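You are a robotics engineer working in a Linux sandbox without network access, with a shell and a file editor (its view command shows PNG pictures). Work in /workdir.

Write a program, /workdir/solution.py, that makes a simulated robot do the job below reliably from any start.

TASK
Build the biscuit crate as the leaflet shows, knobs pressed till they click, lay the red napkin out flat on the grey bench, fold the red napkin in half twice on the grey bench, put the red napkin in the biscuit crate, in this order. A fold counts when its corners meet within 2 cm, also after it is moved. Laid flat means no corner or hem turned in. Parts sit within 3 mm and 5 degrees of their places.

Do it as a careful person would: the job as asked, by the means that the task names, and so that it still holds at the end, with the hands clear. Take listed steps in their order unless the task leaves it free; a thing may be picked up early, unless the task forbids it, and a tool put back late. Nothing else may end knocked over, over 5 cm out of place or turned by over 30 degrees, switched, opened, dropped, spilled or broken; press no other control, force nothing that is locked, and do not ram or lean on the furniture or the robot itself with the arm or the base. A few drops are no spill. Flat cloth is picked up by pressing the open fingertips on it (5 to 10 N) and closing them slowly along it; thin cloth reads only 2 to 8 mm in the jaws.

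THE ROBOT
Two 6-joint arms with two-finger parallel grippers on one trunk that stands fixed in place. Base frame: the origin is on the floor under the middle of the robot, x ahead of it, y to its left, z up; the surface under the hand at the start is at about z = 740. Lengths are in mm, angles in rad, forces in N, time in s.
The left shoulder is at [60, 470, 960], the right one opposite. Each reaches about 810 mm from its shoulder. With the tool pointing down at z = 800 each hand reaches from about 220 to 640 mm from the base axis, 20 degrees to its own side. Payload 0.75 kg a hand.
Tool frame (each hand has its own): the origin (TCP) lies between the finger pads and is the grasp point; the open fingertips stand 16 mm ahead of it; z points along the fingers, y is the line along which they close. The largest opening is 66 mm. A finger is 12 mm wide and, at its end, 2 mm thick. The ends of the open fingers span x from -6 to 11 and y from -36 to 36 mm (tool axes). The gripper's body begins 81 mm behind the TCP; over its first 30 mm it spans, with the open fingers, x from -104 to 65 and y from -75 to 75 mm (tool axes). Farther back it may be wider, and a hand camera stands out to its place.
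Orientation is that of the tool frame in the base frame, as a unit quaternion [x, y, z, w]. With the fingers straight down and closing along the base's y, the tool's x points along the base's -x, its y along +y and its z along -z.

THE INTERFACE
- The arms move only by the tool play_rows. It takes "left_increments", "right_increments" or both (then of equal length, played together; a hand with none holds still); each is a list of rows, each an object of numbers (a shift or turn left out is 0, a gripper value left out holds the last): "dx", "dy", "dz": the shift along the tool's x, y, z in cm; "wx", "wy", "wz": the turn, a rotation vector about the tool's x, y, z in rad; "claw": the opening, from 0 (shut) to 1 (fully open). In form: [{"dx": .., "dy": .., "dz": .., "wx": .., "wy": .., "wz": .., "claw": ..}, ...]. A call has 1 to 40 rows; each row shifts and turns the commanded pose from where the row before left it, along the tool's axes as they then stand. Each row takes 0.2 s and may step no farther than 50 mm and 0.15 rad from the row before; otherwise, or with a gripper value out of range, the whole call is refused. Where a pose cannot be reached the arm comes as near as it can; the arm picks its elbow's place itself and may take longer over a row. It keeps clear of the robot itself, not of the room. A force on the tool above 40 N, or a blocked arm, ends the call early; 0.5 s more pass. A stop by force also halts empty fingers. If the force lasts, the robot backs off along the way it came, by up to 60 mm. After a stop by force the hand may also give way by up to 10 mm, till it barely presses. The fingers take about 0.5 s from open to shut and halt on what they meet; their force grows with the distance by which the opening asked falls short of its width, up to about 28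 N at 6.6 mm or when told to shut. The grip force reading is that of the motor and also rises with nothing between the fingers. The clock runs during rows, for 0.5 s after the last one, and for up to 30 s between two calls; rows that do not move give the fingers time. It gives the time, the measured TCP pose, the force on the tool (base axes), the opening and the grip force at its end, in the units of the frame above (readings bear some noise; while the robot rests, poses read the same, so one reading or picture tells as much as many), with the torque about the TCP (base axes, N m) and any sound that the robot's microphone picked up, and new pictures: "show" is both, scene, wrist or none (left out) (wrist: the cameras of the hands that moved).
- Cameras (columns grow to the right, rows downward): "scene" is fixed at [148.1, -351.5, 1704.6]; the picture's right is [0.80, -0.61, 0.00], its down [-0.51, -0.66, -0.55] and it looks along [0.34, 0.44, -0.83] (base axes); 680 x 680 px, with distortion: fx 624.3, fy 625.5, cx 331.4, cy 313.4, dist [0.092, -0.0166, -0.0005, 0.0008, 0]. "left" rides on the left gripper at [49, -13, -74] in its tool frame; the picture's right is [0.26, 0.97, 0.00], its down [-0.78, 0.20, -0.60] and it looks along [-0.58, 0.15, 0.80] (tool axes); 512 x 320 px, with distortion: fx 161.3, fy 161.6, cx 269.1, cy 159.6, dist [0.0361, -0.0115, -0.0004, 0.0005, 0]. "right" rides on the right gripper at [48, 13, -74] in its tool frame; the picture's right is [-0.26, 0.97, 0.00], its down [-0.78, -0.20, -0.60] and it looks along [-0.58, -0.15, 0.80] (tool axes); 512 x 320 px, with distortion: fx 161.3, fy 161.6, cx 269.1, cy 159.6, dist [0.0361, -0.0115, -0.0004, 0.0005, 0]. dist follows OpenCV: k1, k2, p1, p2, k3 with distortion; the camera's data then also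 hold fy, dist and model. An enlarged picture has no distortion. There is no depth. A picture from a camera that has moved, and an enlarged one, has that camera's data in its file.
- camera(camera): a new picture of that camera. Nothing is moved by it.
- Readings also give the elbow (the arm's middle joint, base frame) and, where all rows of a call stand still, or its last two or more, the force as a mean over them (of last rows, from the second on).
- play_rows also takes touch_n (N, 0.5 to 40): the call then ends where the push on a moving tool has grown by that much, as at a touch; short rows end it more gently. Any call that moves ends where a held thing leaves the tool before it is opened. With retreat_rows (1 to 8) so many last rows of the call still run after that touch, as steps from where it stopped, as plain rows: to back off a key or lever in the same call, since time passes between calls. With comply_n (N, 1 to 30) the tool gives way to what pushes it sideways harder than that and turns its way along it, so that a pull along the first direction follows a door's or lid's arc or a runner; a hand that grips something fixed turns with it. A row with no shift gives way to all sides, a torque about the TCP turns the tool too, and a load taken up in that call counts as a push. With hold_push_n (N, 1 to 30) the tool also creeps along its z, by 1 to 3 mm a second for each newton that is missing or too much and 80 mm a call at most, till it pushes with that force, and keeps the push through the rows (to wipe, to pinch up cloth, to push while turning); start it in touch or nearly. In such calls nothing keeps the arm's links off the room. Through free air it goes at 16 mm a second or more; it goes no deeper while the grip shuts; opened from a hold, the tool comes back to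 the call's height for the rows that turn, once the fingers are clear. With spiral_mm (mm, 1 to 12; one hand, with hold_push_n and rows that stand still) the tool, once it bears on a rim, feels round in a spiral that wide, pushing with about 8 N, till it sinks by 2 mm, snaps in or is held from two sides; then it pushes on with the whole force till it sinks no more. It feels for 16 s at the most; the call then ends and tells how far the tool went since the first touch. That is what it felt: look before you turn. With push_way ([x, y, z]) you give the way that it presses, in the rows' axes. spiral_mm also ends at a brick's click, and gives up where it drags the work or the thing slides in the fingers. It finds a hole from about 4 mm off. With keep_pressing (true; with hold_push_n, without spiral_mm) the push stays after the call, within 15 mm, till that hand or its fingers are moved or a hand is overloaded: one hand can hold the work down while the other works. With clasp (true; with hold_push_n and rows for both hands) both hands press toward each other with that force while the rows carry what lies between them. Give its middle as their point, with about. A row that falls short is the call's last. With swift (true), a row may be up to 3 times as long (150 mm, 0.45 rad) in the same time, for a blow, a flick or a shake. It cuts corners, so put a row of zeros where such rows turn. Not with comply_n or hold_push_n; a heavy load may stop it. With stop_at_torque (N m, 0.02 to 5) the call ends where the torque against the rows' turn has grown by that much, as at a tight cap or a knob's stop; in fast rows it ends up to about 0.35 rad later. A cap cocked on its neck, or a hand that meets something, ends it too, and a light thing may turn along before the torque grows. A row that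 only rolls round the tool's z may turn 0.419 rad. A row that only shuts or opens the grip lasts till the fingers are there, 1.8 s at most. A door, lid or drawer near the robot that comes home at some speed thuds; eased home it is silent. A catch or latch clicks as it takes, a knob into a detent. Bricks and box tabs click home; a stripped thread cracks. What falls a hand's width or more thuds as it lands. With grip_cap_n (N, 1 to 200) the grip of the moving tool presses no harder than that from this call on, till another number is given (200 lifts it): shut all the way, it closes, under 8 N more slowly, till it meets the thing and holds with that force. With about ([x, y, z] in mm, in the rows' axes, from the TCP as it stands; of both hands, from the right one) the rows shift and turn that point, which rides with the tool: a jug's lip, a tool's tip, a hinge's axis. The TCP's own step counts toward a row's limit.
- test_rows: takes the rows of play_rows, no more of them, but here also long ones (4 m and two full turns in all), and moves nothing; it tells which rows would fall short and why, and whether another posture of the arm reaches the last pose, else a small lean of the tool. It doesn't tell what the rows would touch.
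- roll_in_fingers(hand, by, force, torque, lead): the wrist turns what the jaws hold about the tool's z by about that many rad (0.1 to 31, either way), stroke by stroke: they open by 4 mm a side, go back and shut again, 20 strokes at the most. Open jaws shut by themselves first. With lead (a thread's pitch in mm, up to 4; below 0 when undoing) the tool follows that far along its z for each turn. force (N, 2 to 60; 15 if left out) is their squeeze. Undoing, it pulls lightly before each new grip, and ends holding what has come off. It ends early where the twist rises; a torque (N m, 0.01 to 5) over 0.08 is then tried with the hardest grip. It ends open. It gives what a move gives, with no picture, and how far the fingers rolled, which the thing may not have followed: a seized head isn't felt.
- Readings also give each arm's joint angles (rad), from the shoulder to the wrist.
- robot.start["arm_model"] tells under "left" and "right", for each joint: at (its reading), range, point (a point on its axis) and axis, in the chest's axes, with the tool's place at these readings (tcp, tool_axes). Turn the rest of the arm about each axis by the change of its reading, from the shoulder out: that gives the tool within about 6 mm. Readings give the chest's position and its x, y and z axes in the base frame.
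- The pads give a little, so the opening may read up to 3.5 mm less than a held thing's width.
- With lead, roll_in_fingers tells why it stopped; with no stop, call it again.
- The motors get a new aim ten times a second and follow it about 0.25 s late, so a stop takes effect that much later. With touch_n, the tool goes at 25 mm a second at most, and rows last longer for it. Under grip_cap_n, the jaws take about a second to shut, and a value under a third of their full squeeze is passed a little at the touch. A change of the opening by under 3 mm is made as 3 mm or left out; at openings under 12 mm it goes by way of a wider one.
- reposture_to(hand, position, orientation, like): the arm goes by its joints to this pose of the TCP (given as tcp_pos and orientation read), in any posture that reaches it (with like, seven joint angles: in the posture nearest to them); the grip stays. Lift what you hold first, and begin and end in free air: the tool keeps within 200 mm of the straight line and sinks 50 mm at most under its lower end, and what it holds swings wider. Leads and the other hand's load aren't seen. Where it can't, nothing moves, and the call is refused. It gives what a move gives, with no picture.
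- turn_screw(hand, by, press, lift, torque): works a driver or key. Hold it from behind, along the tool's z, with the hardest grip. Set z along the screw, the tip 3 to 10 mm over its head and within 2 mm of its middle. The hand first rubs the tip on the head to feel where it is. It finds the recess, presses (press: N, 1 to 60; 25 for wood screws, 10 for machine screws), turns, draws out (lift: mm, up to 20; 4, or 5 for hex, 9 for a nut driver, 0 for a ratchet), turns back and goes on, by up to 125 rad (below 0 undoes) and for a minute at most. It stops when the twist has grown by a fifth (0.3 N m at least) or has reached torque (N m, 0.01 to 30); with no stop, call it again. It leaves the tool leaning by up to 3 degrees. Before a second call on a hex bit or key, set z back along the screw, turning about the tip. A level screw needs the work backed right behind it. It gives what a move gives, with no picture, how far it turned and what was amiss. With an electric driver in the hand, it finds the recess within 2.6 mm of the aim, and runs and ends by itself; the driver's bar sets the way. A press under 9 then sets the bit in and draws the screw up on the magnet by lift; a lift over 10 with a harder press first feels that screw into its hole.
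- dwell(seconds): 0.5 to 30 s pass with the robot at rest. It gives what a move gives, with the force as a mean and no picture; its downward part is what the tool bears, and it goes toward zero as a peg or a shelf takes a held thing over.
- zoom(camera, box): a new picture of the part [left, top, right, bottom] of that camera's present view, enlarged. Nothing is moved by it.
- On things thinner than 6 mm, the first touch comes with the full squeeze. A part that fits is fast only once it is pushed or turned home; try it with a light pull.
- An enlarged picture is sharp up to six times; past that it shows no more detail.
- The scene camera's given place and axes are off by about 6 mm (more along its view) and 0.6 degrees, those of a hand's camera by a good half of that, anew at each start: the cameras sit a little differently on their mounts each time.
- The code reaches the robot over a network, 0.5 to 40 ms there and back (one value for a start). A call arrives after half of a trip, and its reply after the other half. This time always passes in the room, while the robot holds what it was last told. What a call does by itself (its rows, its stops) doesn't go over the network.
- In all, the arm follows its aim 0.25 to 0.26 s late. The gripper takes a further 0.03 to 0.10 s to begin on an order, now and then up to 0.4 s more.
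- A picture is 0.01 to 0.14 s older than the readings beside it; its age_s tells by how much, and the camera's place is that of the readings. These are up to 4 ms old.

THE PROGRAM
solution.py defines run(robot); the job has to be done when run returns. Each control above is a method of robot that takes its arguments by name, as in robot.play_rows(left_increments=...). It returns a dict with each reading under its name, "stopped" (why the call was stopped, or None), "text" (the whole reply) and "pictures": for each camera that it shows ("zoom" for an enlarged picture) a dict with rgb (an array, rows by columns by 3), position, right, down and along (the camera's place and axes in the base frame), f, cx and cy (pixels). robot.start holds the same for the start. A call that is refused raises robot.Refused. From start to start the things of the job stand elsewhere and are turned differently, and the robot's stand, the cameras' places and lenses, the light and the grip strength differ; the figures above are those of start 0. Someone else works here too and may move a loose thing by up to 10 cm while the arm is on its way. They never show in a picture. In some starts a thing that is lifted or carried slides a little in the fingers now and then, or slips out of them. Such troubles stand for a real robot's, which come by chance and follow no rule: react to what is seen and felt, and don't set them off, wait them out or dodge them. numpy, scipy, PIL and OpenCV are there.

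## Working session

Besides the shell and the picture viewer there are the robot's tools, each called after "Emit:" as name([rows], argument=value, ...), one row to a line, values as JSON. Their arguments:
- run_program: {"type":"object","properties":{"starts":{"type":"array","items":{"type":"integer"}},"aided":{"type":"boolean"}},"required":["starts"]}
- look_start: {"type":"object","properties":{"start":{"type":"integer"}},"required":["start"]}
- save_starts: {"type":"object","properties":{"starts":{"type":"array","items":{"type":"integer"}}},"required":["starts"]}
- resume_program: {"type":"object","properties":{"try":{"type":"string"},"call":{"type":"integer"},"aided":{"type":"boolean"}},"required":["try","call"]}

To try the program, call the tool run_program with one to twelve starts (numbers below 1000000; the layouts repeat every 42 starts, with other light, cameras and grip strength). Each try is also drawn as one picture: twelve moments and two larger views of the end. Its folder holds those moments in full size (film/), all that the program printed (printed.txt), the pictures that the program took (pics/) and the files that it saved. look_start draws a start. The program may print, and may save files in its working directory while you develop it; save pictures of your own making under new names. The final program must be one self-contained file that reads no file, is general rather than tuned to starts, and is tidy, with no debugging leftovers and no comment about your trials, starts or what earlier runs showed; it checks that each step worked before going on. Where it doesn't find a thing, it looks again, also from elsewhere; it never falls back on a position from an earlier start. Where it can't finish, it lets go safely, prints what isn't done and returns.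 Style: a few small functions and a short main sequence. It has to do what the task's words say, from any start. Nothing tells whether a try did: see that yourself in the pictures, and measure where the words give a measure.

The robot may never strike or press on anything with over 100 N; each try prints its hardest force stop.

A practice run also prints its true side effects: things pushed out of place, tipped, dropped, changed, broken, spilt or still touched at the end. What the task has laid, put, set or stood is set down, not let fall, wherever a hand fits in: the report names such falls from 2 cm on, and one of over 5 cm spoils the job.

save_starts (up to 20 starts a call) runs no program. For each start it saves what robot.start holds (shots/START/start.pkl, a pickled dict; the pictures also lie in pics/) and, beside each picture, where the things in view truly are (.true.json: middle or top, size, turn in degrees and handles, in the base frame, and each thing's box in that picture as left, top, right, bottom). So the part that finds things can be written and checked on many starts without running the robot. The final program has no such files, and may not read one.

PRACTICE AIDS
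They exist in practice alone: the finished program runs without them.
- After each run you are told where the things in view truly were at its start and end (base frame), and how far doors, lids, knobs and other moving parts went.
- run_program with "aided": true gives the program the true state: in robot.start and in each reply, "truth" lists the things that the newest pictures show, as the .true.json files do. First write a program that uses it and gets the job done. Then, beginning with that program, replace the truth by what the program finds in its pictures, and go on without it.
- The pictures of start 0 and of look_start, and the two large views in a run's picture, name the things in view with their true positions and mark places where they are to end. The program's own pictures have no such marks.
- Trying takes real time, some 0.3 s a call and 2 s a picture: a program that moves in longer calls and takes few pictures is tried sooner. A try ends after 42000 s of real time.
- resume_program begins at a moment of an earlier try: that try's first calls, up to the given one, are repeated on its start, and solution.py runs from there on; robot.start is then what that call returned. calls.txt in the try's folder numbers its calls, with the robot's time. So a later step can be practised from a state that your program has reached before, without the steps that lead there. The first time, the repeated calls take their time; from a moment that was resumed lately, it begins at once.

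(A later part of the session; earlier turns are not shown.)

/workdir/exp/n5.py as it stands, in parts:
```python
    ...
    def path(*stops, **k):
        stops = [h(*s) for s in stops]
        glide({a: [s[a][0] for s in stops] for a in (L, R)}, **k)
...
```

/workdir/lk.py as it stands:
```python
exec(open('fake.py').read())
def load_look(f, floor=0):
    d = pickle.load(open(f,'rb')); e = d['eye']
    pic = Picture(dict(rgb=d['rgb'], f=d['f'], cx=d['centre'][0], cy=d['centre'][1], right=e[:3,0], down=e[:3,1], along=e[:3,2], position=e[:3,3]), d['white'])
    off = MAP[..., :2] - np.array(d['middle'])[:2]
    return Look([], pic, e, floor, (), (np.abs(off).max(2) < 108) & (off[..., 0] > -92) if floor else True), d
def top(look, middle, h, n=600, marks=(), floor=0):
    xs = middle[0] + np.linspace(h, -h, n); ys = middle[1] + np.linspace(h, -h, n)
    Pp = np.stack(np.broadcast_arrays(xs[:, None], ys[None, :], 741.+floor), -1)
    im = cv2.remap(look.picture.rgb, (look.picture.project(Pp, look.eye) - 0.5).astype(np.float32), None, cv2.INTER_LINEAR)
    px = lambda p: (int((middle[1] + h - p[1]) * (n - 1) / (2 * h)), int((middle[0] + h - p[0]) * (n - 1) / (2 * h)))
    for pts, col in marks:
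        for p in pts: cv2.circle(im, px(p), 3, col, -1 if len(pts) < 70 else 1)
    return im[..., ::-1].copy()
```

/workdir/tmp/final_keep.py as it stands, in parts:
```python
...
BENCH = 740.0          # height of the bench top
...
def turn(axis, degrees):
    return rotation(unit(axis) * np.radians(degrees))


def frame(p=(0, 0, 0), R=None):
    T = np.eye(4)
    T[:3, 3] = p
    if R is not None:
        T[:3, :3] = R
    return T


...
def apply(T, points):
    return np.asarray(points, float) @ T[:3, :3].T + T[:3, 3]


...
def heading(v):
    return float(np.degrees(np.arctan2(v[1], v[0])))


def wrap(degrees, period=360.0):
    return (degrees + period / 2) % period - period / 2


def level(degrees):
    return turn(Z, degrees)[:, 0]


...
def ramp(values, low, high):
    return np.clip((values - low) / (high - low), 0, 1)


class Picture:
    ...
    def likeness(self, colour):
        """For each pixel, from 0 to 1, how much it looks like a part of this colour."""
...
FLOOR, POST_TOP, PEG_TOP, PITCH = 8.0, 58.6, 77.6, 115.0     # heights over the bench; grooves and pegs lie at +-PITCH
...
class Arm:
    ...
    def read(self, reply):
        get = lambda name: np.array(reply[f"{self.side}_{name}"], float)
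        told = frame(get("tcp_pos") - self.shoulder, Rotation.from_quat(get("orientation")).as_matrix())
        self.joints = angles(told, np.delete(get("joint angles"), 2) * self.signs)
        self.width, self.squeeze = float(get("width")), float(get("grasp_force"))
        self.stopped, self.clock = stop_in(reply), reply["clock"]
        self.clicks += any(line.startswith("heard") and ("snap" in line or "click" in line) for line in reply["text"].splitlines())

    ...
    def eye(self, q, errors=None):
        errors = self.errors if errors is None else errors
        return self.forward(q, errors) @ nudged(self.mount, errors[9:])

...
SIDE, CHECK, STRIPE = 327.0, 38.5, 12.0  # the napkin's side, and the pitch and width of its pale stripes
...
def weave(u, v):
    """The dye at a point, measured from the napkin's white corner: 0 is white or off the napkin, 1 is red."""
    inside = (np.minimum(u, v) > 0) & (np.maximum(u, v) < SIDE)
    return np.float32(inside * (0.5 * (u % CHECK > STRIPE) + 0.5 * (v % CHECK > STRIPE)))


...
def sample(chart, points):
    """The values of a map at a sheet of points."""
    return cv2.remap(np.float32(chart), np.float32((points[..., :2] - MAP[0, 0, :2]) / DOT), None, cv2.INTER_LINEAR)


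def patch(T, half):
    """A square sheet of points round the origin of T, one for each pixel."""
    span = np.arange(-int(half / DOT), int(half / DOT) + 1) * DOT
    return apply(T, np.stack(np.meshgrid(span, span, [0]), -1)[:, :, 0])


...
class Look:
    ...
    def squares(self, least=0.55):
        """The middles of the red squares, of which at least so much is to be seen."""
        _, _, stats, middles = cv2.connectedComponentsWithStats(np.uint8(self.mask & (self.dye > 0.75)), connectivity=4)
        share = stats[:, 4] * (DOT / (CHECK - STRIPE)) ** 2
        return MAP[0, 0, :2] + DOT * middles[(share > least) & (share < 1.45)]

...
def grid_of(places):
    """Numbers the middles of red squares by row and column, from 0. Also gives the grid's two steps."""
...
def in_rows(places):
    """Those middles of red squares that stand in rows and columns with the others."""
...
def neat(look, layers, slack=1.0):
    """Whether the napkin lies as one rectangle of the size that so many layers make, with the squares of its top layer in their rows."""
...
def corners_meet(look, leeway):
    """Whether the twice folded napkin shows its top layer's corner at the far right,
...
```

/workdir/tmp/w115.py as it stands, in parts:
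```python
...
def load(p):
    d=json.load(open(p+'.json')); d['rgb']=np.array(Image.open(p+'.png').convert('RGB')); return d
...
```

View /workdir/tmp/m.jpg

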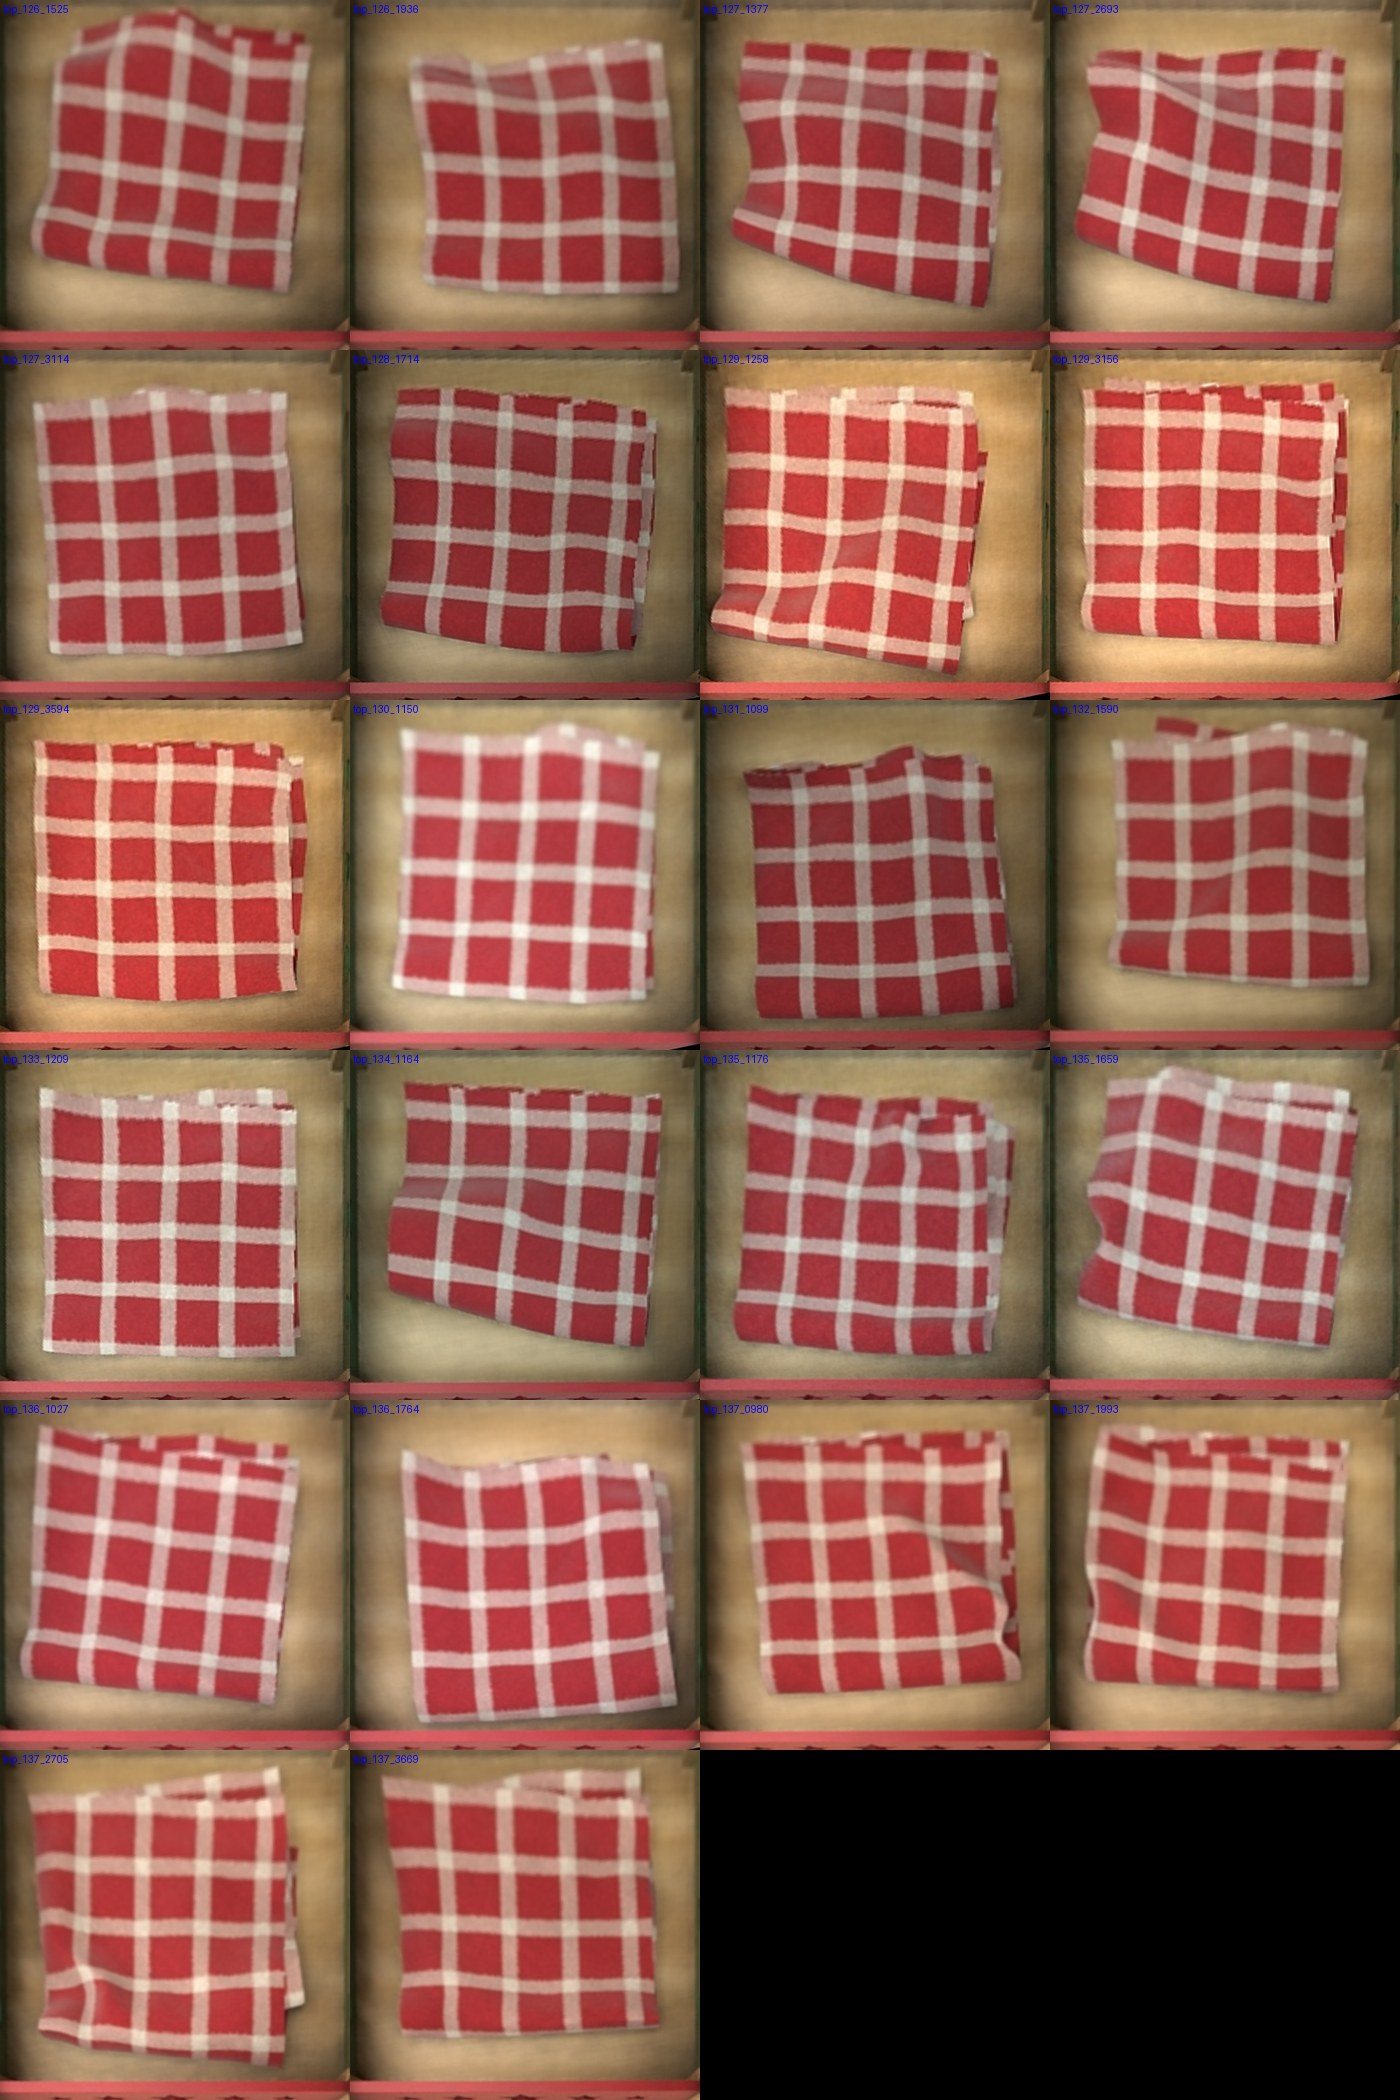

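```bash
cd /workdir && cat > tmp/gather.py <<'EOF'
import glob,re,pickle,os,numpy as np,hashlib
items=[];seen=set()
for d in sorted(glob.glob('runs/1[4-7]*_start*')):
    if not os.path.exists(d+'/log.txt'): continue
    L=open(d+'/log.txt').read().splitlines()
    pk=sorted(glob.glob(d+'/v*_look.pkl'))
    for i,l in enumerate(L):
        m=re.match(r'\d+ #(\d+)\s+NAP (stroked|in) (\[\[.*\]\])',l)
        if m:
            n=int(m[1]); c=[p for p in pk if n-4<=int(os.path.basename(p)[1:5])<=n]
            if c and m[3] not in seen:
                seen.add(m[3]); items.append((c[-1],m[2],np.array(eval(m[3]),float)))
fin={126:(1936,[[713,-455,753],[713,-458,752],[711,-461,755],[716,-457,754]]),128:(1714,[[709,-453,759],[707,-462,752],[707,-460,753],[711,-452,753]]),
130:(1150,[[722,-453,751],[727,-452,751],[716,-462,755],[701,-438,751]]),131:(1099,[[701,-448,756],[710,-441,751],[714,-434,751],[714,-440,753]]),
132:(1590,[[727,-451,755],[726,-456,755],[718,-460,761],[722,-454,763]]),133:(1209,[[711,-443,752],[721,-438,753],[706,-445,754],[708,-446,751]]),
134:(1164,[[716,-457,761],[720,-455,756],[723,-456,756],[723,-458,751]]),135:(1659,[[712,-463,751],[704,-464,756],[718,-457,758],[702,-462,759]]),
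136:(1764,[[709,-432,751],[695,-472,751],[697,-458,759],[681,-436,756]]),137:(3669,[[732,-443,752],[721,-451,751],[732,-444,760],[709,-446,763]])}
for s,(n,c) in fin.items(): items.append((f'tmp/crate_{s}_{n:04d}.pkl','stroked',np.array(c,float)))
pickle.dump(items,open('tmp/labelled.pkl','wb'))
import collections
print(collections.Counter((f.split('/')[1][:3],t) for f,t,c in items))
EOF
python3 tmp/gather.py; cat > tmp/dy.py <<'EOF'
exec(open('mock.py').read())
log=lambda *a:None
rows=[]
for f in ['136_1764','137_3669','137_2705','129_1258','128_1714','133_1209']:
    look,d=load_look(f'tmp/crate_{f}.pkl',FLOOR+3); p=look.picture; rgb=p.rgb
    ims=[top(look,d['middle'],115,330,floor=FLOOR+3)]
    wooden = ramp(p.warmth - 2 * p.redness, -0.05, 0.01)
    for ch in ((p.likeness("pink") + p.likeness("red"))*(1-wooden)/2, ramp(2*p.redness-p.warmth,-0.3,0.3), ramp(p.warmth-p.redness,0.6,0)):
        p.rgb=cv2.applyColorMap(np.uint8(255*ch),cv2.COLORMAP_TURBO)[...,::-1].copy(); ims.append(top(look,d['middle'],115,330,floor=FLOOR+3))
    rows.append(np.hstack(ims))
cv2.imwrite('tmp/m.jpg',np.vstack(rows))
EOF
python3 tmp/dy.py
```

```text
Counter({('168', 'in'): 14, ('168', 'stroked'): 14, ('166', 'in'): 10, ('166', 'stroked'): 10, ('cra', 'stroked'): 10, ('165', 'in'): 9, ('165', 'stroked'): 9, ('158', 'in'): 5, ('158', 'stroked'): 5, ('145', 'in'): 1, ('146', 'in'): 1, ('148', 'in'): 1, ('148', 'stroked'): 1, ('153', 'in'): 1, ('155', 'in'): 1, ('155', 'stroked'): 1, ('157', 'in'): 1, ('157', 'stroked'): 1, ('159', 'in'): 1, ('160', 'in'): 1, ('161', 'in'): 1, ('162', 'in'): 1, ('163', 'in'): 1, ('164', 'in'): 1, ('170', 'in'): 1, ('170', 'stroked'): 1})
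```

View /workdir/tmp/m.jpg

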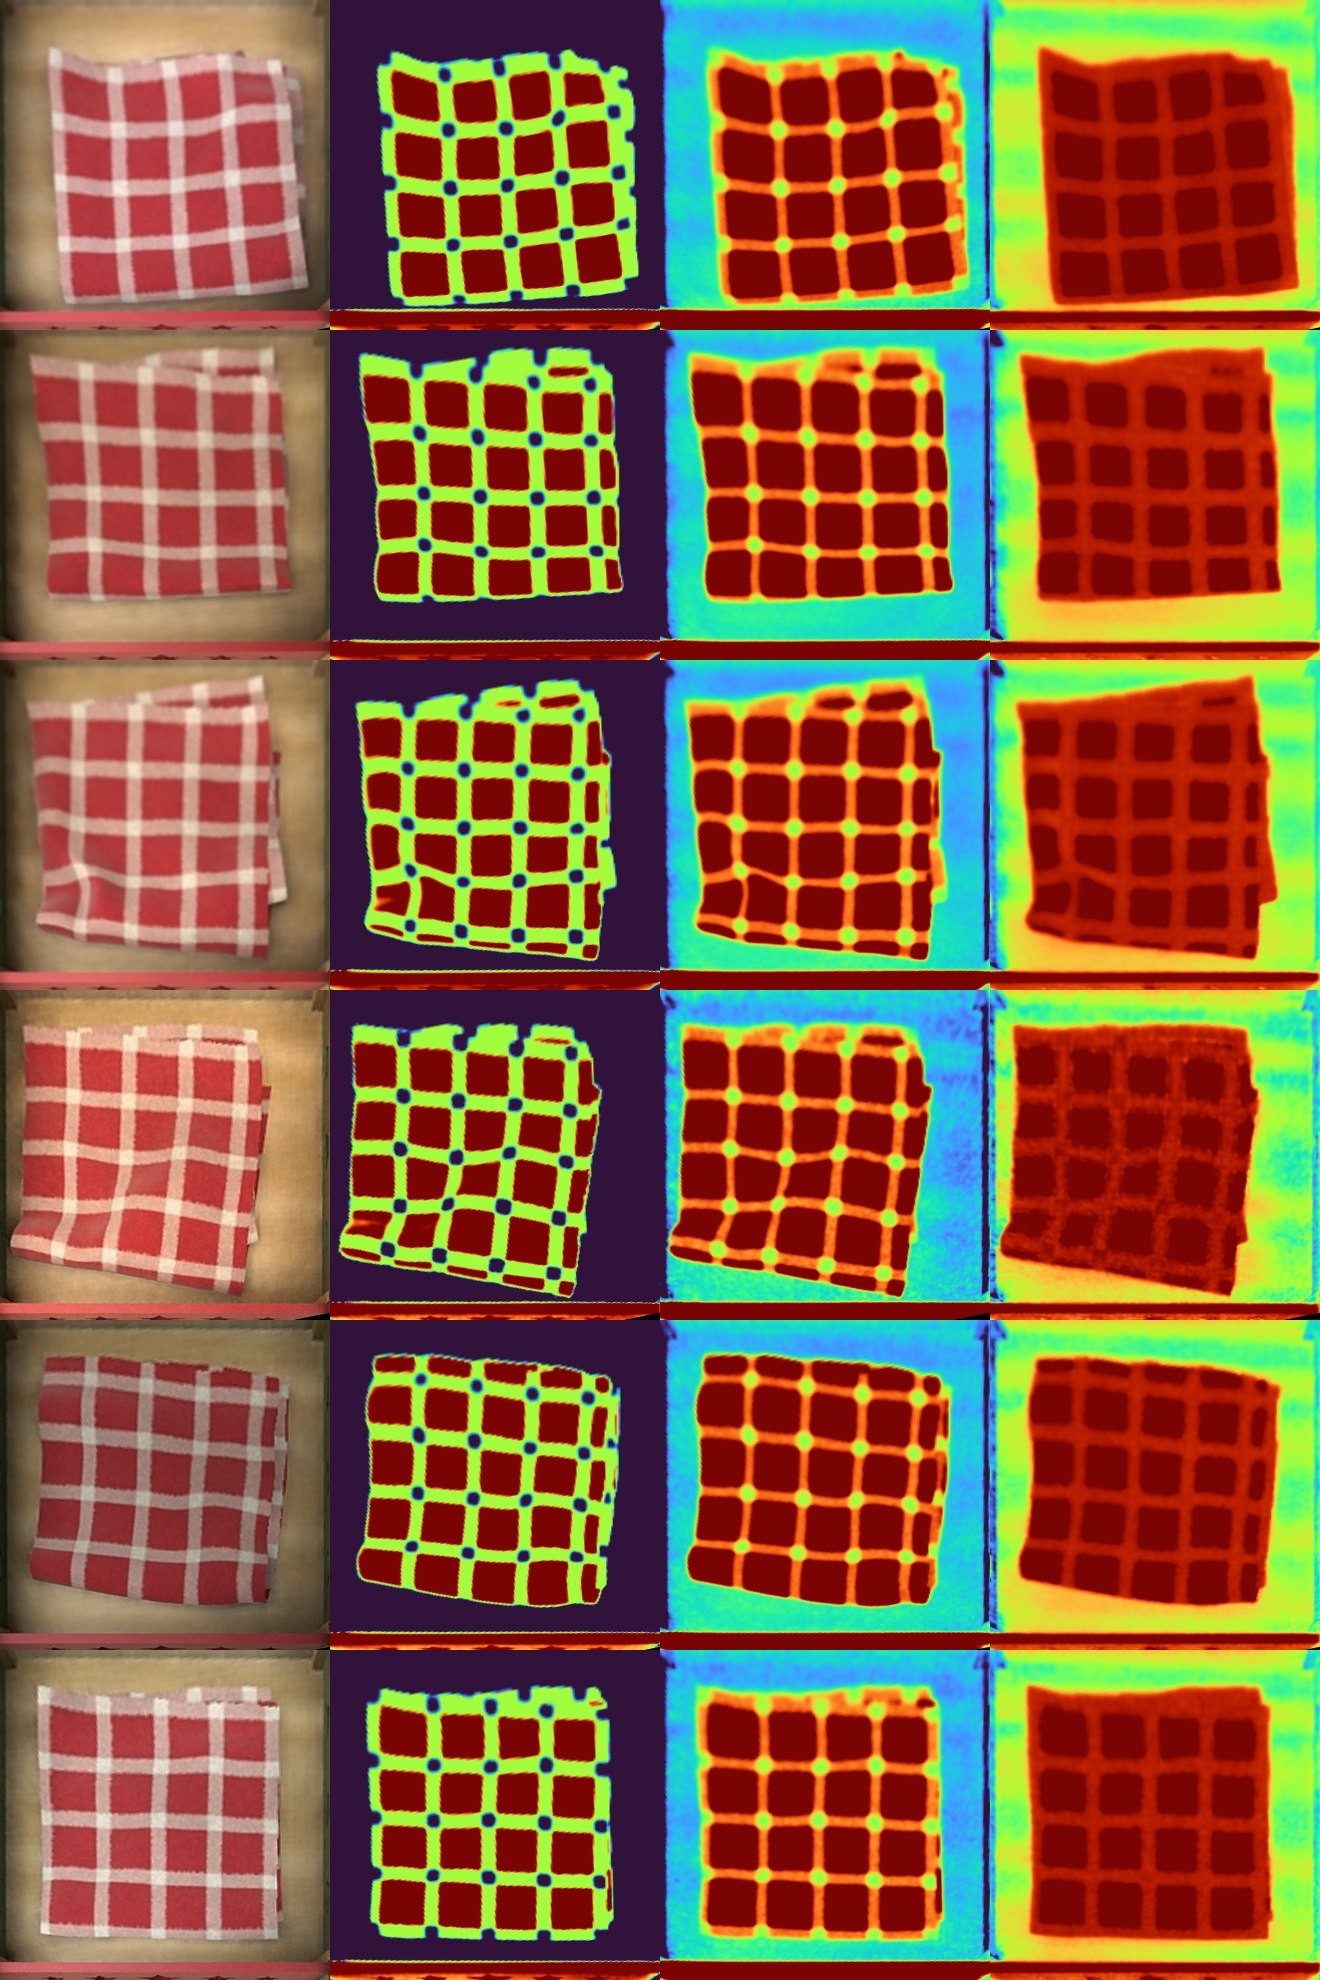

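```bash
cd /workdir && cat > tmp/cv.py <<'EOF'
exec(open('mock.py').read())
OUT=[]; log=lambda *a:OUT.append(a)
items=[i for i in pickle.load(open('tmp/labelled.pkl','rb')) if i[1]=='stroked']
G=lambda C:np.linalg.norm(C[:,None]-C,axis=-1).max()
ims=[];store=[]
for f,t,C in sorted(items,key=lambda i:G(i[2])):
    look,d=load_look(f,FLOOR+3)
    if look.area<1000: continue
    OUT.clear(); a=neat(look,4,0.68); b=corners_meet(look,(10.5,11))
    name=f.split('/')[1].replace('start','').replace('crate_','')[:8]
    print(len(ims),name,round(G(C)),round(G(C[:,:2])),int(a),int(b),[np.round(x,2 if np.ndim(x)==0 else 0).tolist() for o in OUT for x in o if not isinstance(x,str)][1:],(C-[*C[:,:2].mean(0),750]).round().astype(int)[np.argsort(-C[:,2])].tolist())
    tip=look.points[np.argmax(look.points@level(-45))]
    im=top(look,tip[:2]+[-25,25],48,200,floor=FLOOR+3); im=np.uint8(np.clip(im*230./np.percentile(im,99.5),0,255))
    cv2.putText(im,f'{len(ims)} g{G(C):.0f} {int(a)}{int(b)}',(2,14),0,0.5,(255,0,0),1); ims.append(im); store.append((f,C))
while len(ims)%8: ims.append(0*ims[0])
cv2.imwrite('tmp/m.jpg',np.vstack([np.hstack(ims[i:i+8]) for i in range(0,len(ims),8)]))
pickle.dump(store,open('tmp/sorted.pkl','wb'))
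EOF
python3 tmp/cv.py | tr -d ' ' | sed 's/\.0//g' > /dev/null; python3 tmp/cv.py | sed 's/\.0\b//g; s/, /,/g'
```

```text
0 126_1936 7 6 1 1 [13,13,[-9,4,7,7],0.12,[-3,0]] [[-2,-3,5],[3,1,4],[0,3,3],[0,0,2]]
1 170_124 9 8 1 1 [18,16,[2,3,7,8],0.12,[1,5]] [[-4,-2,5],[-1,-2,5],[2,1,5],[2,3,1]]
2 165_66 12 10 1 1 [16,16,[-6,5,6,8],0.15,[1,2]] [[-2,-2,10],[6,4,3],[-2,-1,1],[-2,-2,1]]
3 128_1714 12 11 1 1 [19,16,[3,4,11,13],0.13,[10,7]] [[0,4,9],[-2,-3,3],[2,5,3],[-2,-5,2]]
4 134_1164 12 7 1 1 [14,13,[-13,6,6,13],0.14,[2,5]] [[-4,0,11],[0,2,6],[2,0,6],[2,-2,1]]
5 165_57 13 13 1 1 [21,16,[7,9,9,11],0.1,[5,8]] [[6,4,6],[-6,0,4],[0,0,3],[2,-5,3]]
6 168_124 13 9 1 1 [14,13,[-7,-0,6,11],0.11,[2,5]] [[-1,-5,13],[2,4,13],[2,1,2],[-2,1,2]]
7 157_13 13 13 0 0 [21,16,[-5,5,11,19],0.12,[11,11]] [[-4,2,7],[0,6,4],[2,0,2],[0,-8,1]]
8 132_1590 14 13 1 1 [16,16,[-10,-1,1,8],0.14,[-1,-1]] [[-1,1,13],[-5,-5,11],[3,-1,5],[4,4,5]]
9 168_119 15 15 0 0 [10,9,[-29,3,3,11],0.2,[3,29]] [[-1,-2,9],[-3,-4,3],[6,8,1],[-2,-2,1]]
10 166_96 16 14 0 1 [13,13,[-19,4,10,11],0.15,[1,8]] [[-6,-8,9],[0,2,5],[2,0,5],[2,4,3]]
11 165_57 16 11 1 1 [19,16,[3,9,12,12],0.12,[1,7]] [[-2,-4,13],[6,3,2],[-2,1,1],[-2,0,1]]
12 166_86 17 16 1 1 [16,16,[4,6,8,10],0.14,[5,3]] [[-2,1,9],[3,-4,4],[-2,-6,4],[2,10,3]]
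13 133_1209 17 17 1 0 [15,15,[6,6,12,12],0.15,[-3,12]] [[-6,-2,4],[10,5,3],[0,0,2],[-4,-3,1]]
14 166_104 17 12 1 1 [17,16,[3,6,9,10],0.13,[10,8]] [[-4,5,13],[-2,-4,3],[6,4,2],[0,-6,1]]
15 135_1659 17 17 1 1 [17,14,[0,5,6,8],0.14,[4,7]] [[-7,0,9],[9,4,8],[-5,-2,6],[3,-2,1]]
16 166_85 17 17 1 0 [9,7,[-4,1,9,13]] [[-6,-8,5],[0,8,2],[4,-4,2],[2,5,1]]
17 168_105 18 17 1 0 [20,17,[1,4,4,5],0.28,[2,-13]] [[-10,-4,9],[3,4,7],[2,-2,6],[6,2,3]]
18 165_48 19 15 1 1 [17,16,[5,7,8,9],0.15,[4,5]] [[-4,-4,14],[0,2,1],[-6,0,1],[9,0,1]]
19 165_50 19 17 1 0 [9,8,[-6,1,3,6]] [[-3,-7,10],[-1,-3,3],[1,1,3],[4,9,2]]
20 158_83 20 19 0 0 [12,9,[-18,2,6,9],0.12,[5,29]] [[5,2,12],[-13,-4,7],[6,-2,6],[2,2,3]]
21 131_1099 20 19 1 1 [20,16,[-0,6,8,10],0.14,[1,10]] [[-9,-7,6],[4,1,3],[0,0,1],[4,7,1]]
22 166_84 20 19 1 0 [17,16,[-4,6,6,9],0.3,[1,-12]] [[-10,-4,8],[9,-1,3],[-4,2,1],[5,2,1]]
23 166_100 20 20 0 1 [13,12,[-33,-14,8,10],0.15,[9,8]] [[12,2,6],[-4,5,2],[-7,-4,2],[0,-2,1]]
24 168_111 20 19 1 1 [16,13,[-15,7,7,8],0.12,[4,8]] [[6,2,12],[2,-4,10],[2,-6,6],[-10,8,1]]
25 165_72 20 19 1 0 [16,14,[1,2,7,8],0.15,[36,4]] [[-8,-9,9],[5,0,6],[4,6,2],[-1,2,1]]
26 168_124 21 21 0 1 [11,11,[-25,-5,9,12],0.12,[1,1]] [[8,0,4],[-2,-8,3],[4,-4,3],[-10,12,0]]
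27 165_60 22 21 0 0 [13,12,[-19,0,3,4],0.13,[-1,12]] [[-5,-6,10],[13,4,3],[-6,-1,2],[-1,2,1]]
28 165_64 22 21 0 1 [15,15,[-21,4,6,7],0.11,[2,7]] [[0,-4,12],[4,0,8],[8,-3,6],[-12,6,0]]
29 168_105 22 21 0 1 [11,10,[-42,-10,-4,9],0.13,[-1,-1]] [[2,-11,9],[-8,8,3],[8,9,1],[0,-5,1]]
30 166_96 23 21 0 0 [17,16,[2,6,11,19],0.13,[16,5]] [[4,10,9],[-4,5,7],[-3,-3,2],[2,-11,1]]
31 148_13 23 23 1 1 [17,16,[-1,1,3,10],0.12,[4,7]] [[4,-4,9],[-7,10,3],[-1,5,1],[5,-10,1]]
32 158_78 24 22 1 0 [17,14,[2,7,8,9],0.15,[15,13]] [[-6,8,8],[-3,6,3],[3,-2,2],[6,-11,1]]
33 168_122 24 22 0 1 [16,12,[-22,6,10,13],0.14,[2,10]] [[9,-2,9],[-1,-4,8],[2,-4,3],[-10,10,0]]
34 137_3669 26 23 1 1 [15,15,[1,1,8,12],0.14,[2,-1]] [[-14,0,13],[8,2,10],[8,3,2],[-2,-5,1]]
35 165_72 26 18 1 0 [15,15,[-6,-6,4,7],0.23,[-4,3]] [[-6,-3,26],[7,1,4],[6,-6,4],[-6,7,3]]
36 168_112 26 22 0 1 [15,15,[11,13,14,19],0.17,[9,7]] [[-10,-8,16],[12,-4,3],[-6,7,1],[4,5,1]]
37 168_118 26 23 1 1 [18,16,[1,5,8,8],0.13,[0,4]] [[3,-7,13],[3,-4,11],[4,-1,2],[-11,11,0]]
38 168_125 29 29 0 1 [15,15,[-29,-0,1,16],0.12,[9,3]] [[6,3,3],[-2,-3,3],[-8,-14,1],[4,13,1]]
39 168_118 30 26 1 1 [15,14,[-4,5,7,13],0.13,[-1,7]] [[-8,-12,16],[4,-6,2],[2,12,2],[4,5,1]]
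40 130_1150 30 30 1 1 [16,16,[4,5,9,9],0.13,[-1,4]] [[0,-11,5],[6,-2,1],[10,-1,1],[-16,13,1]]
41 166_85 30 24 0 0 [8,7] [[-12,-9,22],[2,-2,11],[6,7,6],[5,3,1]]
42 166_84 30 29 1 0 [15,13,[-3,1,6,8],0.13,[-1,17]] [[-18,-6,12],[4,-1,5],[2,7,4],[10,1,3]]
43 166_91 33 33 1 0 [18,15,[-9,6,7,10],0.29,[20,-13]] [[0,7,9],[-11,-11,8],[2,-9,6],[10,14,2]]
44 168_109 33 33 1 1 [15,15,[-12,-6,3,3],0.15,[-1,7]] [[-16,-3,5],[8,0,3],[11,16,1],[-3,-12,1]]
45 158_68 37 35 1 0 [17,15,[-9,2,8,9],0.14,[11,11]] [[-17,12,13],[10,6,7],[-3,-6,4],[9,-12,1]]
46 136_1764 42 42 1 1 [16,16,[2,2,10,14],0.12,[6,0]] [[2,-8,9],[-14,14,6],[0,-22,1],[14,18,1]]
47 168_125 44 36 1 0 [14,13,[-13,6,10,13],0.21,[-1,15]] [[-24,-6,26],[12,0,1],[8,-2,1],[4,8,1]]
48 158_56 46 43 0 0 [14,11,[-14,2,18,20],0.18,[17,10]] [[-20,16,18],[7,6,10],[2,-8,6],[11,-14,1]]
49 168_107 56 56 1 0 [16,14,[-6,-0,6,10],0.23,[-13,36]] [[24,22,6],[-10,-23,1],[-12,-9,1],[-2,9,1]]
50 155_13 94 94 0 0 [14,8,[-13,14,16,29]] [[18,6,9],[25,5,3],[-68,-5,1],[26,-5,1]]
51 158_71 228 228 0 0 [12,7,[-20,-2,10,31]] [[45,-26,10],[36,-46,4],[37,-48,1],[-118,120,1]]
```

View /workdir/tmp/m.jpg

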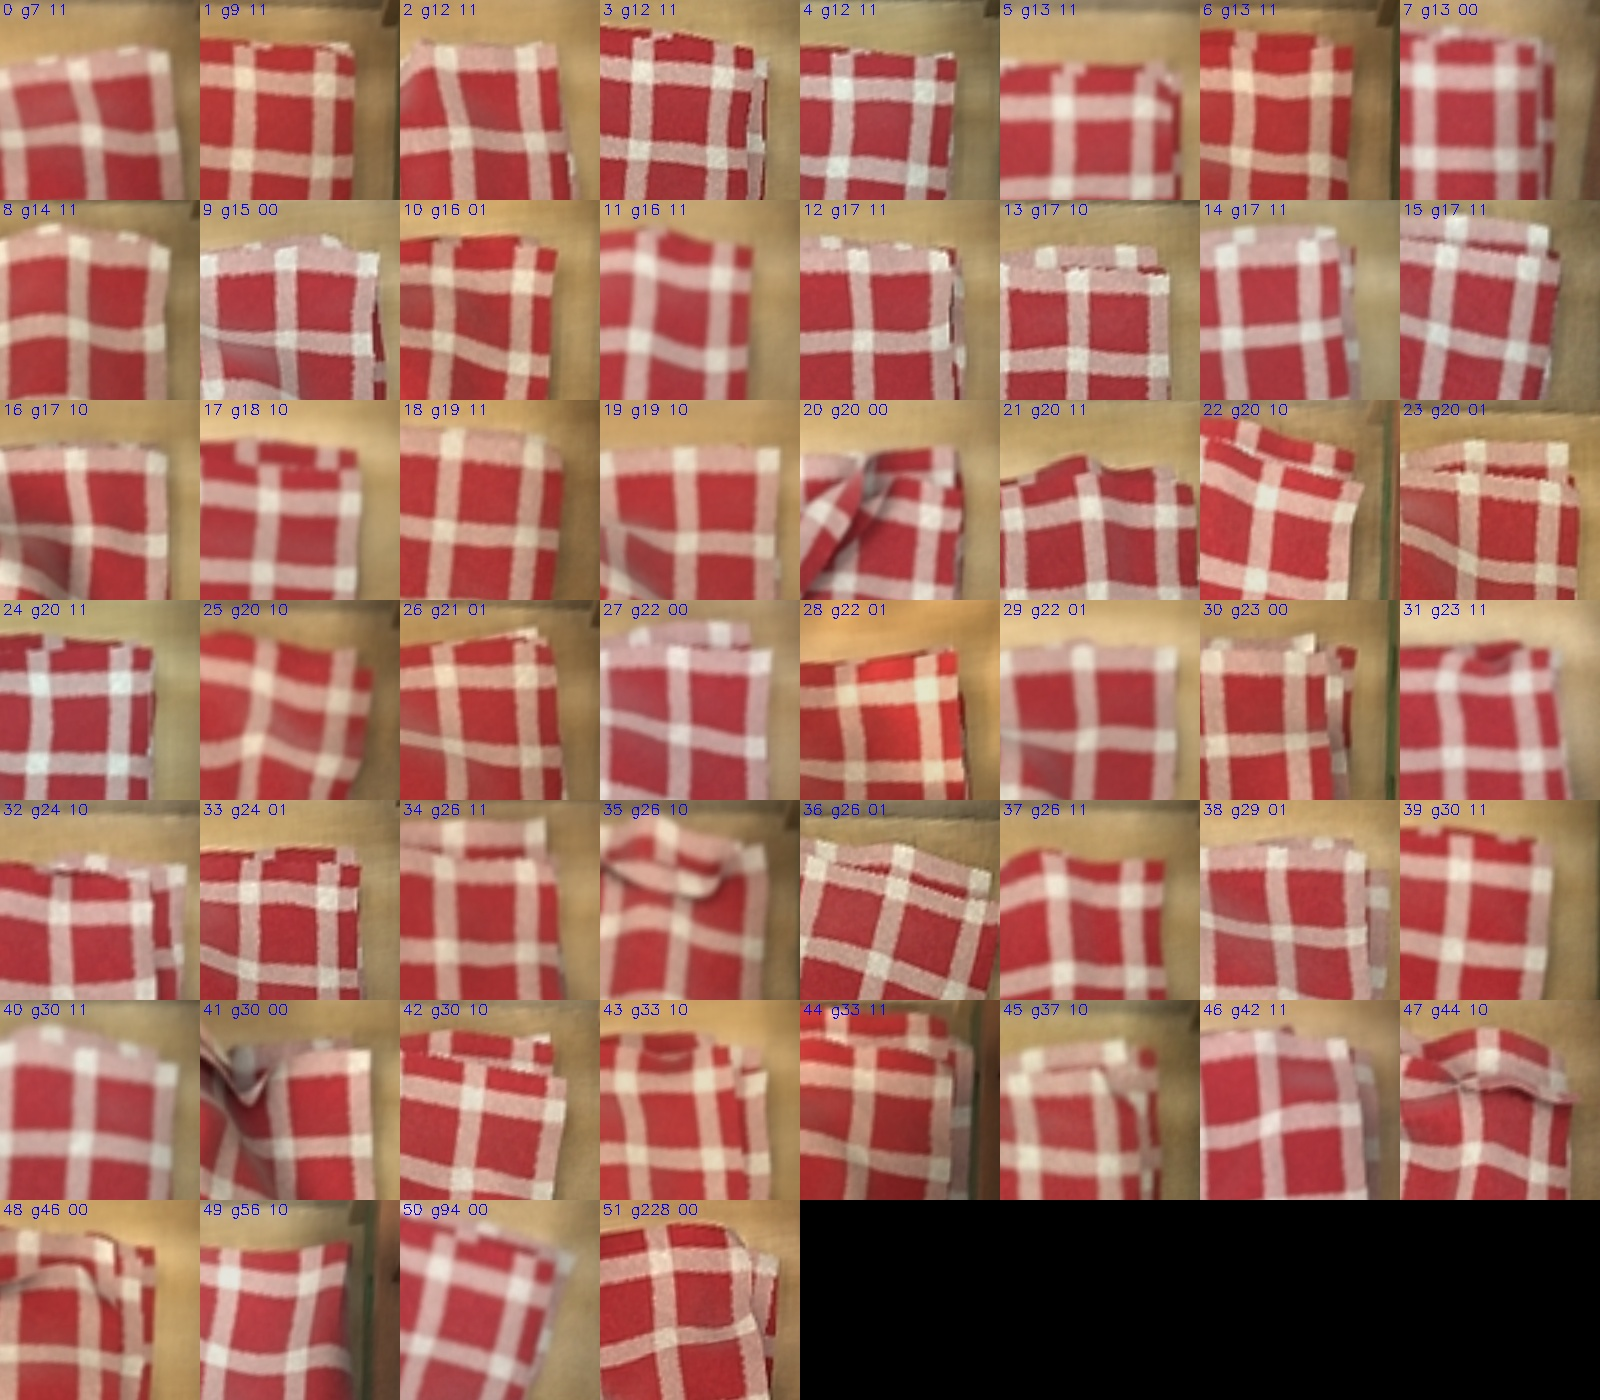

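```bash
cd /workdir && cat > tmp/ft.py <<'EOF'
exec(open('mock.py').read())
import glob
log=lambda *a:None
G=lambda C:np.linalg.norm(C[:,None]-C,axis=-1).max()
def feats(look):
    places, local, fits = in_rows(look.squares(0.7)), patch(np.eye(4), 62), []
    if len(places) < 9: return None
    turned = wrap(heading(grid_of(places)[1][0]), 90)
    last, inside = np.r_[places[np.argmax(places @ level(turned - 45)[:2])], BENCH], -local[..., :2].min(-1)
    for twist, cut in itertools.product(range(-12, 13, 3), itertools.product((0, 1), repeat=2)):
        dye = sample(look.dye, apply(frame(last, turn(Z, turned - 90 + twist)), local))
        beyond = local[..., :2] - (CHECK + STRIPE) / 2 - np.multiply(cut, SIDE % CHECK - STRIPE)
        pattern = cv2.GaussianBlur(weave(*np.moveaxis(np.where(cut, SIDE + beyond, -beyond), -1, 0)), (0, 0), 1)
        on=(beyond.max(-1) < 0) & (inside < 20)
        differs = np.sqrt(np.mean((dye - pattern)[on] ** 2)) - 0.01 * sum(cut)
        band=[np.sqrt(np.mean((dye - pattern)[on&(local[...,k]>14)] ** 2)) for k in (0,1)]
        wide=np.sqrt(np.mean((dye - pattern)[(beyond.max(-1) < 0)] ** 2))
        fits.append((differs, cut, np.round(band,2).tolist(), round(float(wide),2), np.percentile(beyond[(dye > 0.25) & (inside < 5)], 99.5, axis=0).round().tolist(), np.percentile(beyond[(dye > 0.25) & (inside < 50)], 99.8, axis=0).round().tolist()))
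    b=min(fits,key=lambda f:f[0])
    allp=look.squares(0.55); near=allp[np.abs((allp-last[:2])@turn(Z,turned)[:2,:2]).max(1)<2.45*CHECK]
    n,st=grid_of(places); bends=places-n@st; bends-=bends.mean(0)
    A=np.c_[n,np.ones(len(n))]; res=places-A@np.linalg.lstsq(A,places,rcond=None)[0]
    return (*b[1:],len(places),round(float(np.sqrt((bends**2).sum(1).mean())),1),round(float(np.sqrt((res**2).sum(1).mean())),1))
S=pickle.load(open('tmp/sorted.pkl','rb'))
for i,(f,C) in enumerate(S):
    look,d=load_look(f,FLOOR+3)
    a=neat(look,4,0.68); b=corners_meet(look,(10.5,12.5))
    if b: print(i,'g',round(G(C)),int(a),*feats(look))
for f in sorted(glob.glob('tmp/crate_1*.pkl')):
    if f not in [s[0] for s in S]:
        look,d=load_look(f,FLOOR+3); print(f[10:18],int(neat(look,4,0.68)),*feats(look))
EOF
python3 tmp/ft.py | sed 's/\.0\b//g; s/, /,/g'; grep -h "TRACE shut\|gaps shut" runs/16[568]_start*/log.txt | paste - - | awk '{print $5,$6,$11,$12,$13,$14,$15,$16}' | sort -n | head -50
```

```text
0 g 7 1 (0,0) [0.10999999940395355,0.17000000178813934] 0.19 [-3,0] [-1,0] 13 2.7 1.9
1 g 9 1 (1,1) [0.14000000059604645,0.15000000596046448] 0.14 [1,5] [2,5] 16 2.1 1.1
2 g 12 1 (1,0) [0.1899999976158142,0.14000000059604645] 0.21 [1,2] [7,3] 16 2.7 1.8
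3 g 12 1 (1,1) [0.17000000178813934,0.1599999964237213] 0.15 [10,7] [11,8] 16 2.2 1.9
4 g 12 1 (1,1) [0.18000000715255737,0.17000000178813934] 0.17 [2,5] [4,5] 13 4.5 2.4
5 g 13 1 (1,1) [0.15000000596046448,0.15000000596046448] 0.13 [5,8] [5,8] 16 2.3 1.6
6 g 13 1 (1,1) [0.15000000596046448,0.14000000059604645] 0.23 [2,5] [2,5] 13 3.1 2.2
8 g 14 1 (0,0) [0.10999999940395355,0.1599999964237213] 0.17 [-1,-1] [0,-1] 16 3.1 2.7
10 g 16 0 (1,1) [0.17000000178813934,0.20000000298023224] 0.22 [1,8] [1,8] 13 3.2 2.5
11 g 16 1 (1,1) [0.17000000178813934,0.17000000178813934] 0.15 [1,7] [2,8] 16 2.2 1.9
12 g 17 1 (0,0) [0.18000000715255737,0.17000000178813934] 0.18 [5,3] [5,9] 16 1.7 0.8
13 g 17 1 (0,0) [0.14000000059604645,0.18000000715255737] 0.16 [-3,12] [2,11] 15 1.5 0.6
14 g 17 1 (1,0) [0.14000000059604645,0.14000000059604645] 0.13 [10,8] [10,8] 16 1.5 0.8
15 g 17 1 (1,1) [0.17000000178813934,0.18000000715255737] 0.17 [4,7] [7,7] 14 3.9 2
18 g 19 1 (1,0) [0.1599999964237213,0.15000000596046448] 0.15 [4,5] [4,5] 16 1.8 0.9
21 g 20 1 (1,1) [0.20000000298023224,0.1899999976158142] 0.2 [1,10] [5,14] 16 1.8 1.6
23 g 20 0 (0,1) [0.18000000715255737,0.1599999964237213] 0.25 [9,8] [12,8] 12 4.6 2.5
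24 g 20 1 (1,1) [0.1599999964237213,0.14000000059604645] 0.22 [4,8] [4,13] 13 4.5 2.2
26 g 21 0 (1,1) [0.1599999964237213,0.15000000596046448] 0.24 [1,1] [4,2] 11 3.4 2.1
27 g 22 0 (0,0) [0.14000000059604645,0.1599999964237213] 0.21 [-1,12] [1,12] 12 3.7 2.3
28 g 22 0 (1,1) [0.15000000596046448,0.12999999523162842] 0.21 [2,7] [2,7] 15 3.3 1.9
29 g 22 0 (0,0) [0.11999999731779099,0.14000000059604645] 0.18 [-1,-1] [-1,3] 10 3.3 2.4
31 g 23 1 (1,1) [0.17000000178813934,0.1899999976158142] 0.15 [4,7] [7,7] 16 1.6 1.5
33 g 24 0 (1,1) [0.18000000715255737,0.1599999964237213] 0.21 [2,10] [5,10] 12 3.7 2.1
34 g 26 1 (1,1) [0.18000000715255737,0.18000000715255737] 0.18 [2,-1] [7,-1] 15 2.9 1.8
36 g 26 0 (0,1) [0.25,0.1899999976158142] 0.19 [9,7] [9,7] 15 3.4 2
37 g 26 1 (1,1) [0.18000000715255737,0.17000000178813934] 0.2 [0,4] [4,8] 16 1.8 1.4
38 g 29 0 (0,0) [0.14000000059604645,0.12999999523162842] 0.26 [9,3] [9,3] 15 4.9 2.8
39 g 30 1 (0,1) [0.11999999731779099,0.15000000596046448] 0.17 [-1,7] [-1,8] 14 2.8 1.6
40 g 30 1 (0,0) [0.12999999523162842,0.14000000059604645] 0.17 [-1,4] [2,3] 16 2.5 0.8
44 g 33 1 (0,1) [0.1899999976158142,0.1899999976158142] 0.2 [-1,7] [3,7] 15 4.8 2.8
46 g 42 1 (0,0) [0.10999999940395355,0.15000000596046448] 0.16 [6,0] [8,3] 16 3.1 2
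126_1525 1 (0,1) [0.1599999964237213,0.1899999976158142] 0.2 [0,10] [0,9] 15 3.2 2.3
127_1377 1 (1,1) [0.1599999964237213,0.20000000298023224] 0.22 [1,5] [7,4] 13 3.9 3.1
127_2693 0 (1,1) [0.17000000178813934,0.1899999976158142] 0.23 [1,5] [2,5] 12 4.4 2.1
127_3114 1 (0,0) [0.15000000596046448,0.1599999964237213] 0.16 [-1,2] [0,5] 16 2.1 1.1
129_1258 0 (1,0) [0.18000000715255737,0.18000000715255737] 0.16 [5,11] [8,11] 15 2.2 1.8
129_3156 1 (0,1) [0.20999999344348907,0.15000000596046448] 0.19 [5,14] [8,13] 16 2.7 1.4
129_3594 1 (0,1) [0.15000000596046448,0.15000000596046448] 0.16 [11,10] [12,10] 16 2.5 1.2
135_1176 0 (0,0) [0.30000001192092896,0.3499999940395355] 0.34 [10,-12] [17,-12] 18 3 2
136_1027 1 (0,0) [0.3400000035762787,0.3499999940395355] 0.32 [5,-13] [8,-12] 17 3.6 2.5
137_0980 1 (0,1) [0.20000000298023224,0.18000000715255737] 0.24 [6,10] [9,10] 16 3.4 1.8
137_1993 1 (0,1) [0.11999999731779099,0.15000000596046448] 0.14 [0,20] [3,20] 15 3.8 1.8
137_2705 1 (1,1) [0.20000000298023224,0.20000000298023224] 0.16 [4,1] [10,1] 15 2 1.7
2.70 32.20 [7, 11, 8, 5, 10, 13]
2.70 32.90 [1, 20, 17, 21, 18, 10]
2.80 33.80 [6, 22, 23, 24, 19, 21]
2.90 28.10 [6, 10, 33, 10, 31, 24]
2.90 33.10 [9, 7, 23, 2, 25, 24]
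2.90 33.20 [6, 17, 36, 11, 30, 20]
3.00 24.60 [5, 7, 21, 2, 22, 22]
3.00 28.50 [2, 13, 12, 11, 10, 6]
3.00 33.30 [13, 20, 19, 22, 11, 17]
3.00 33.30 [17, 13, 15, 28, 29, 5]
3.40 3.60 [26, 14, 4, 18, 22, 13]
3.40 4.90 [24, 18, 13, 7, 34, 28]
3.40 5.50 [7, 17, 16, 20, 15, 13]
3.40 6.00 [17, 11, 16, 8, 11, 15]
3.40 7.00 [9, 14, 10, 5, 17, 22]
3.40 7.30 [15, 15, 4, 10, 12, 15]
3.50 3.40 [27, 12, 11, 23, 26, 3]
3.50 4.00 [10, 9, 2, 10, 10, 11]
3.50 4.10 [9, 9, 12, 10, 11, 3]
3.50 4.40 [11, 13, 10, 4, 9, 13]
3.50 4.40 [12, 10, 5, 2, 13, 11]
3.50 5.20 [12, 12, 1, 23, 12, 13]
3.50 6.10 [8, 21, 21, 20, 15, 17]
3.50 8.70 [2, 12, 19, 10, 17, 7]
3.50 9.30 [5, 5, 25, 3, 29, 27]
3.60 3.10 [17, 32, 16, 21, 10, 31]
3.60 3.20 [13, 13, 9, 9, 9, 6]
3.60 4.10 [14, 27, 14, 14, 26, 40]
3.60 4.70 [10, 9, 5, 11, 10, 13]
3.60 5.20 [11, 8, 10, 6, 11, 5]
3.60 6.00 [19, 14, 4, 12, 21, 18]
3.80 3.30 [19, 17, 8, 7, 15, 10]
3.80 4.30 [7, 9, 22, 14, 29, 21]
```

```bash
cd /workdir && sel(){ ls runs/173_start$1/pics/*.png | sort -t/ -k4 -n | tail -19 | sed -n '1,8p;15,16p;18p'; }; python3 - $(sel 136) $(sel 130) $(sel 137) <<'EOF'
import sys,os,numpy as np
from PIL import Image, ImageDraw
from scipy import ndimage
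ims=[]
for f in sys.argv[1:]:
    i=Image.open(f).convert('RGB'); a=np.asarray(i).astype(float)
    m=ndimage.binary_closing((a[...,0]>1.7*a[...,1])&(a[...,0]>90),iterations=7); l,n=ndimage.label(m)
    if i.width==i.height or n:
        big=l==1+np.argmax(np.bincount(l.ravel())[1:]) if i.width==i.height else m
        ys,xs=np.nonzero(big); h=min(max(np.ptp(xs),np.ptp(ys))*0.58,i.height*0.6); cx,cy=(xs.min()+xs.max())/2,(ys.min()+ys.max())/2
        i=i.crop((int(cx-h),int(cy-h),int(cx+h),int(cy+h)))
    i=i.resize((300,300),Image.LANCZOS); ImageDraw.Draw(i).text((2,2),f[14:17]+' '+os.path.basename(f)[:4],fill=(0,0,255)); ims.append(i)
ims=[im for k,im in enumerate(ims) if k%11!=4]
M=Image.new('RGB',(1500,1800))
for k,i in enumerate(ims): M.paste(i,(300*(k%5),300*(k//5)))
M.save('tmp/m.jpg',quality=88)
EOF
```

```text
(no output)
```

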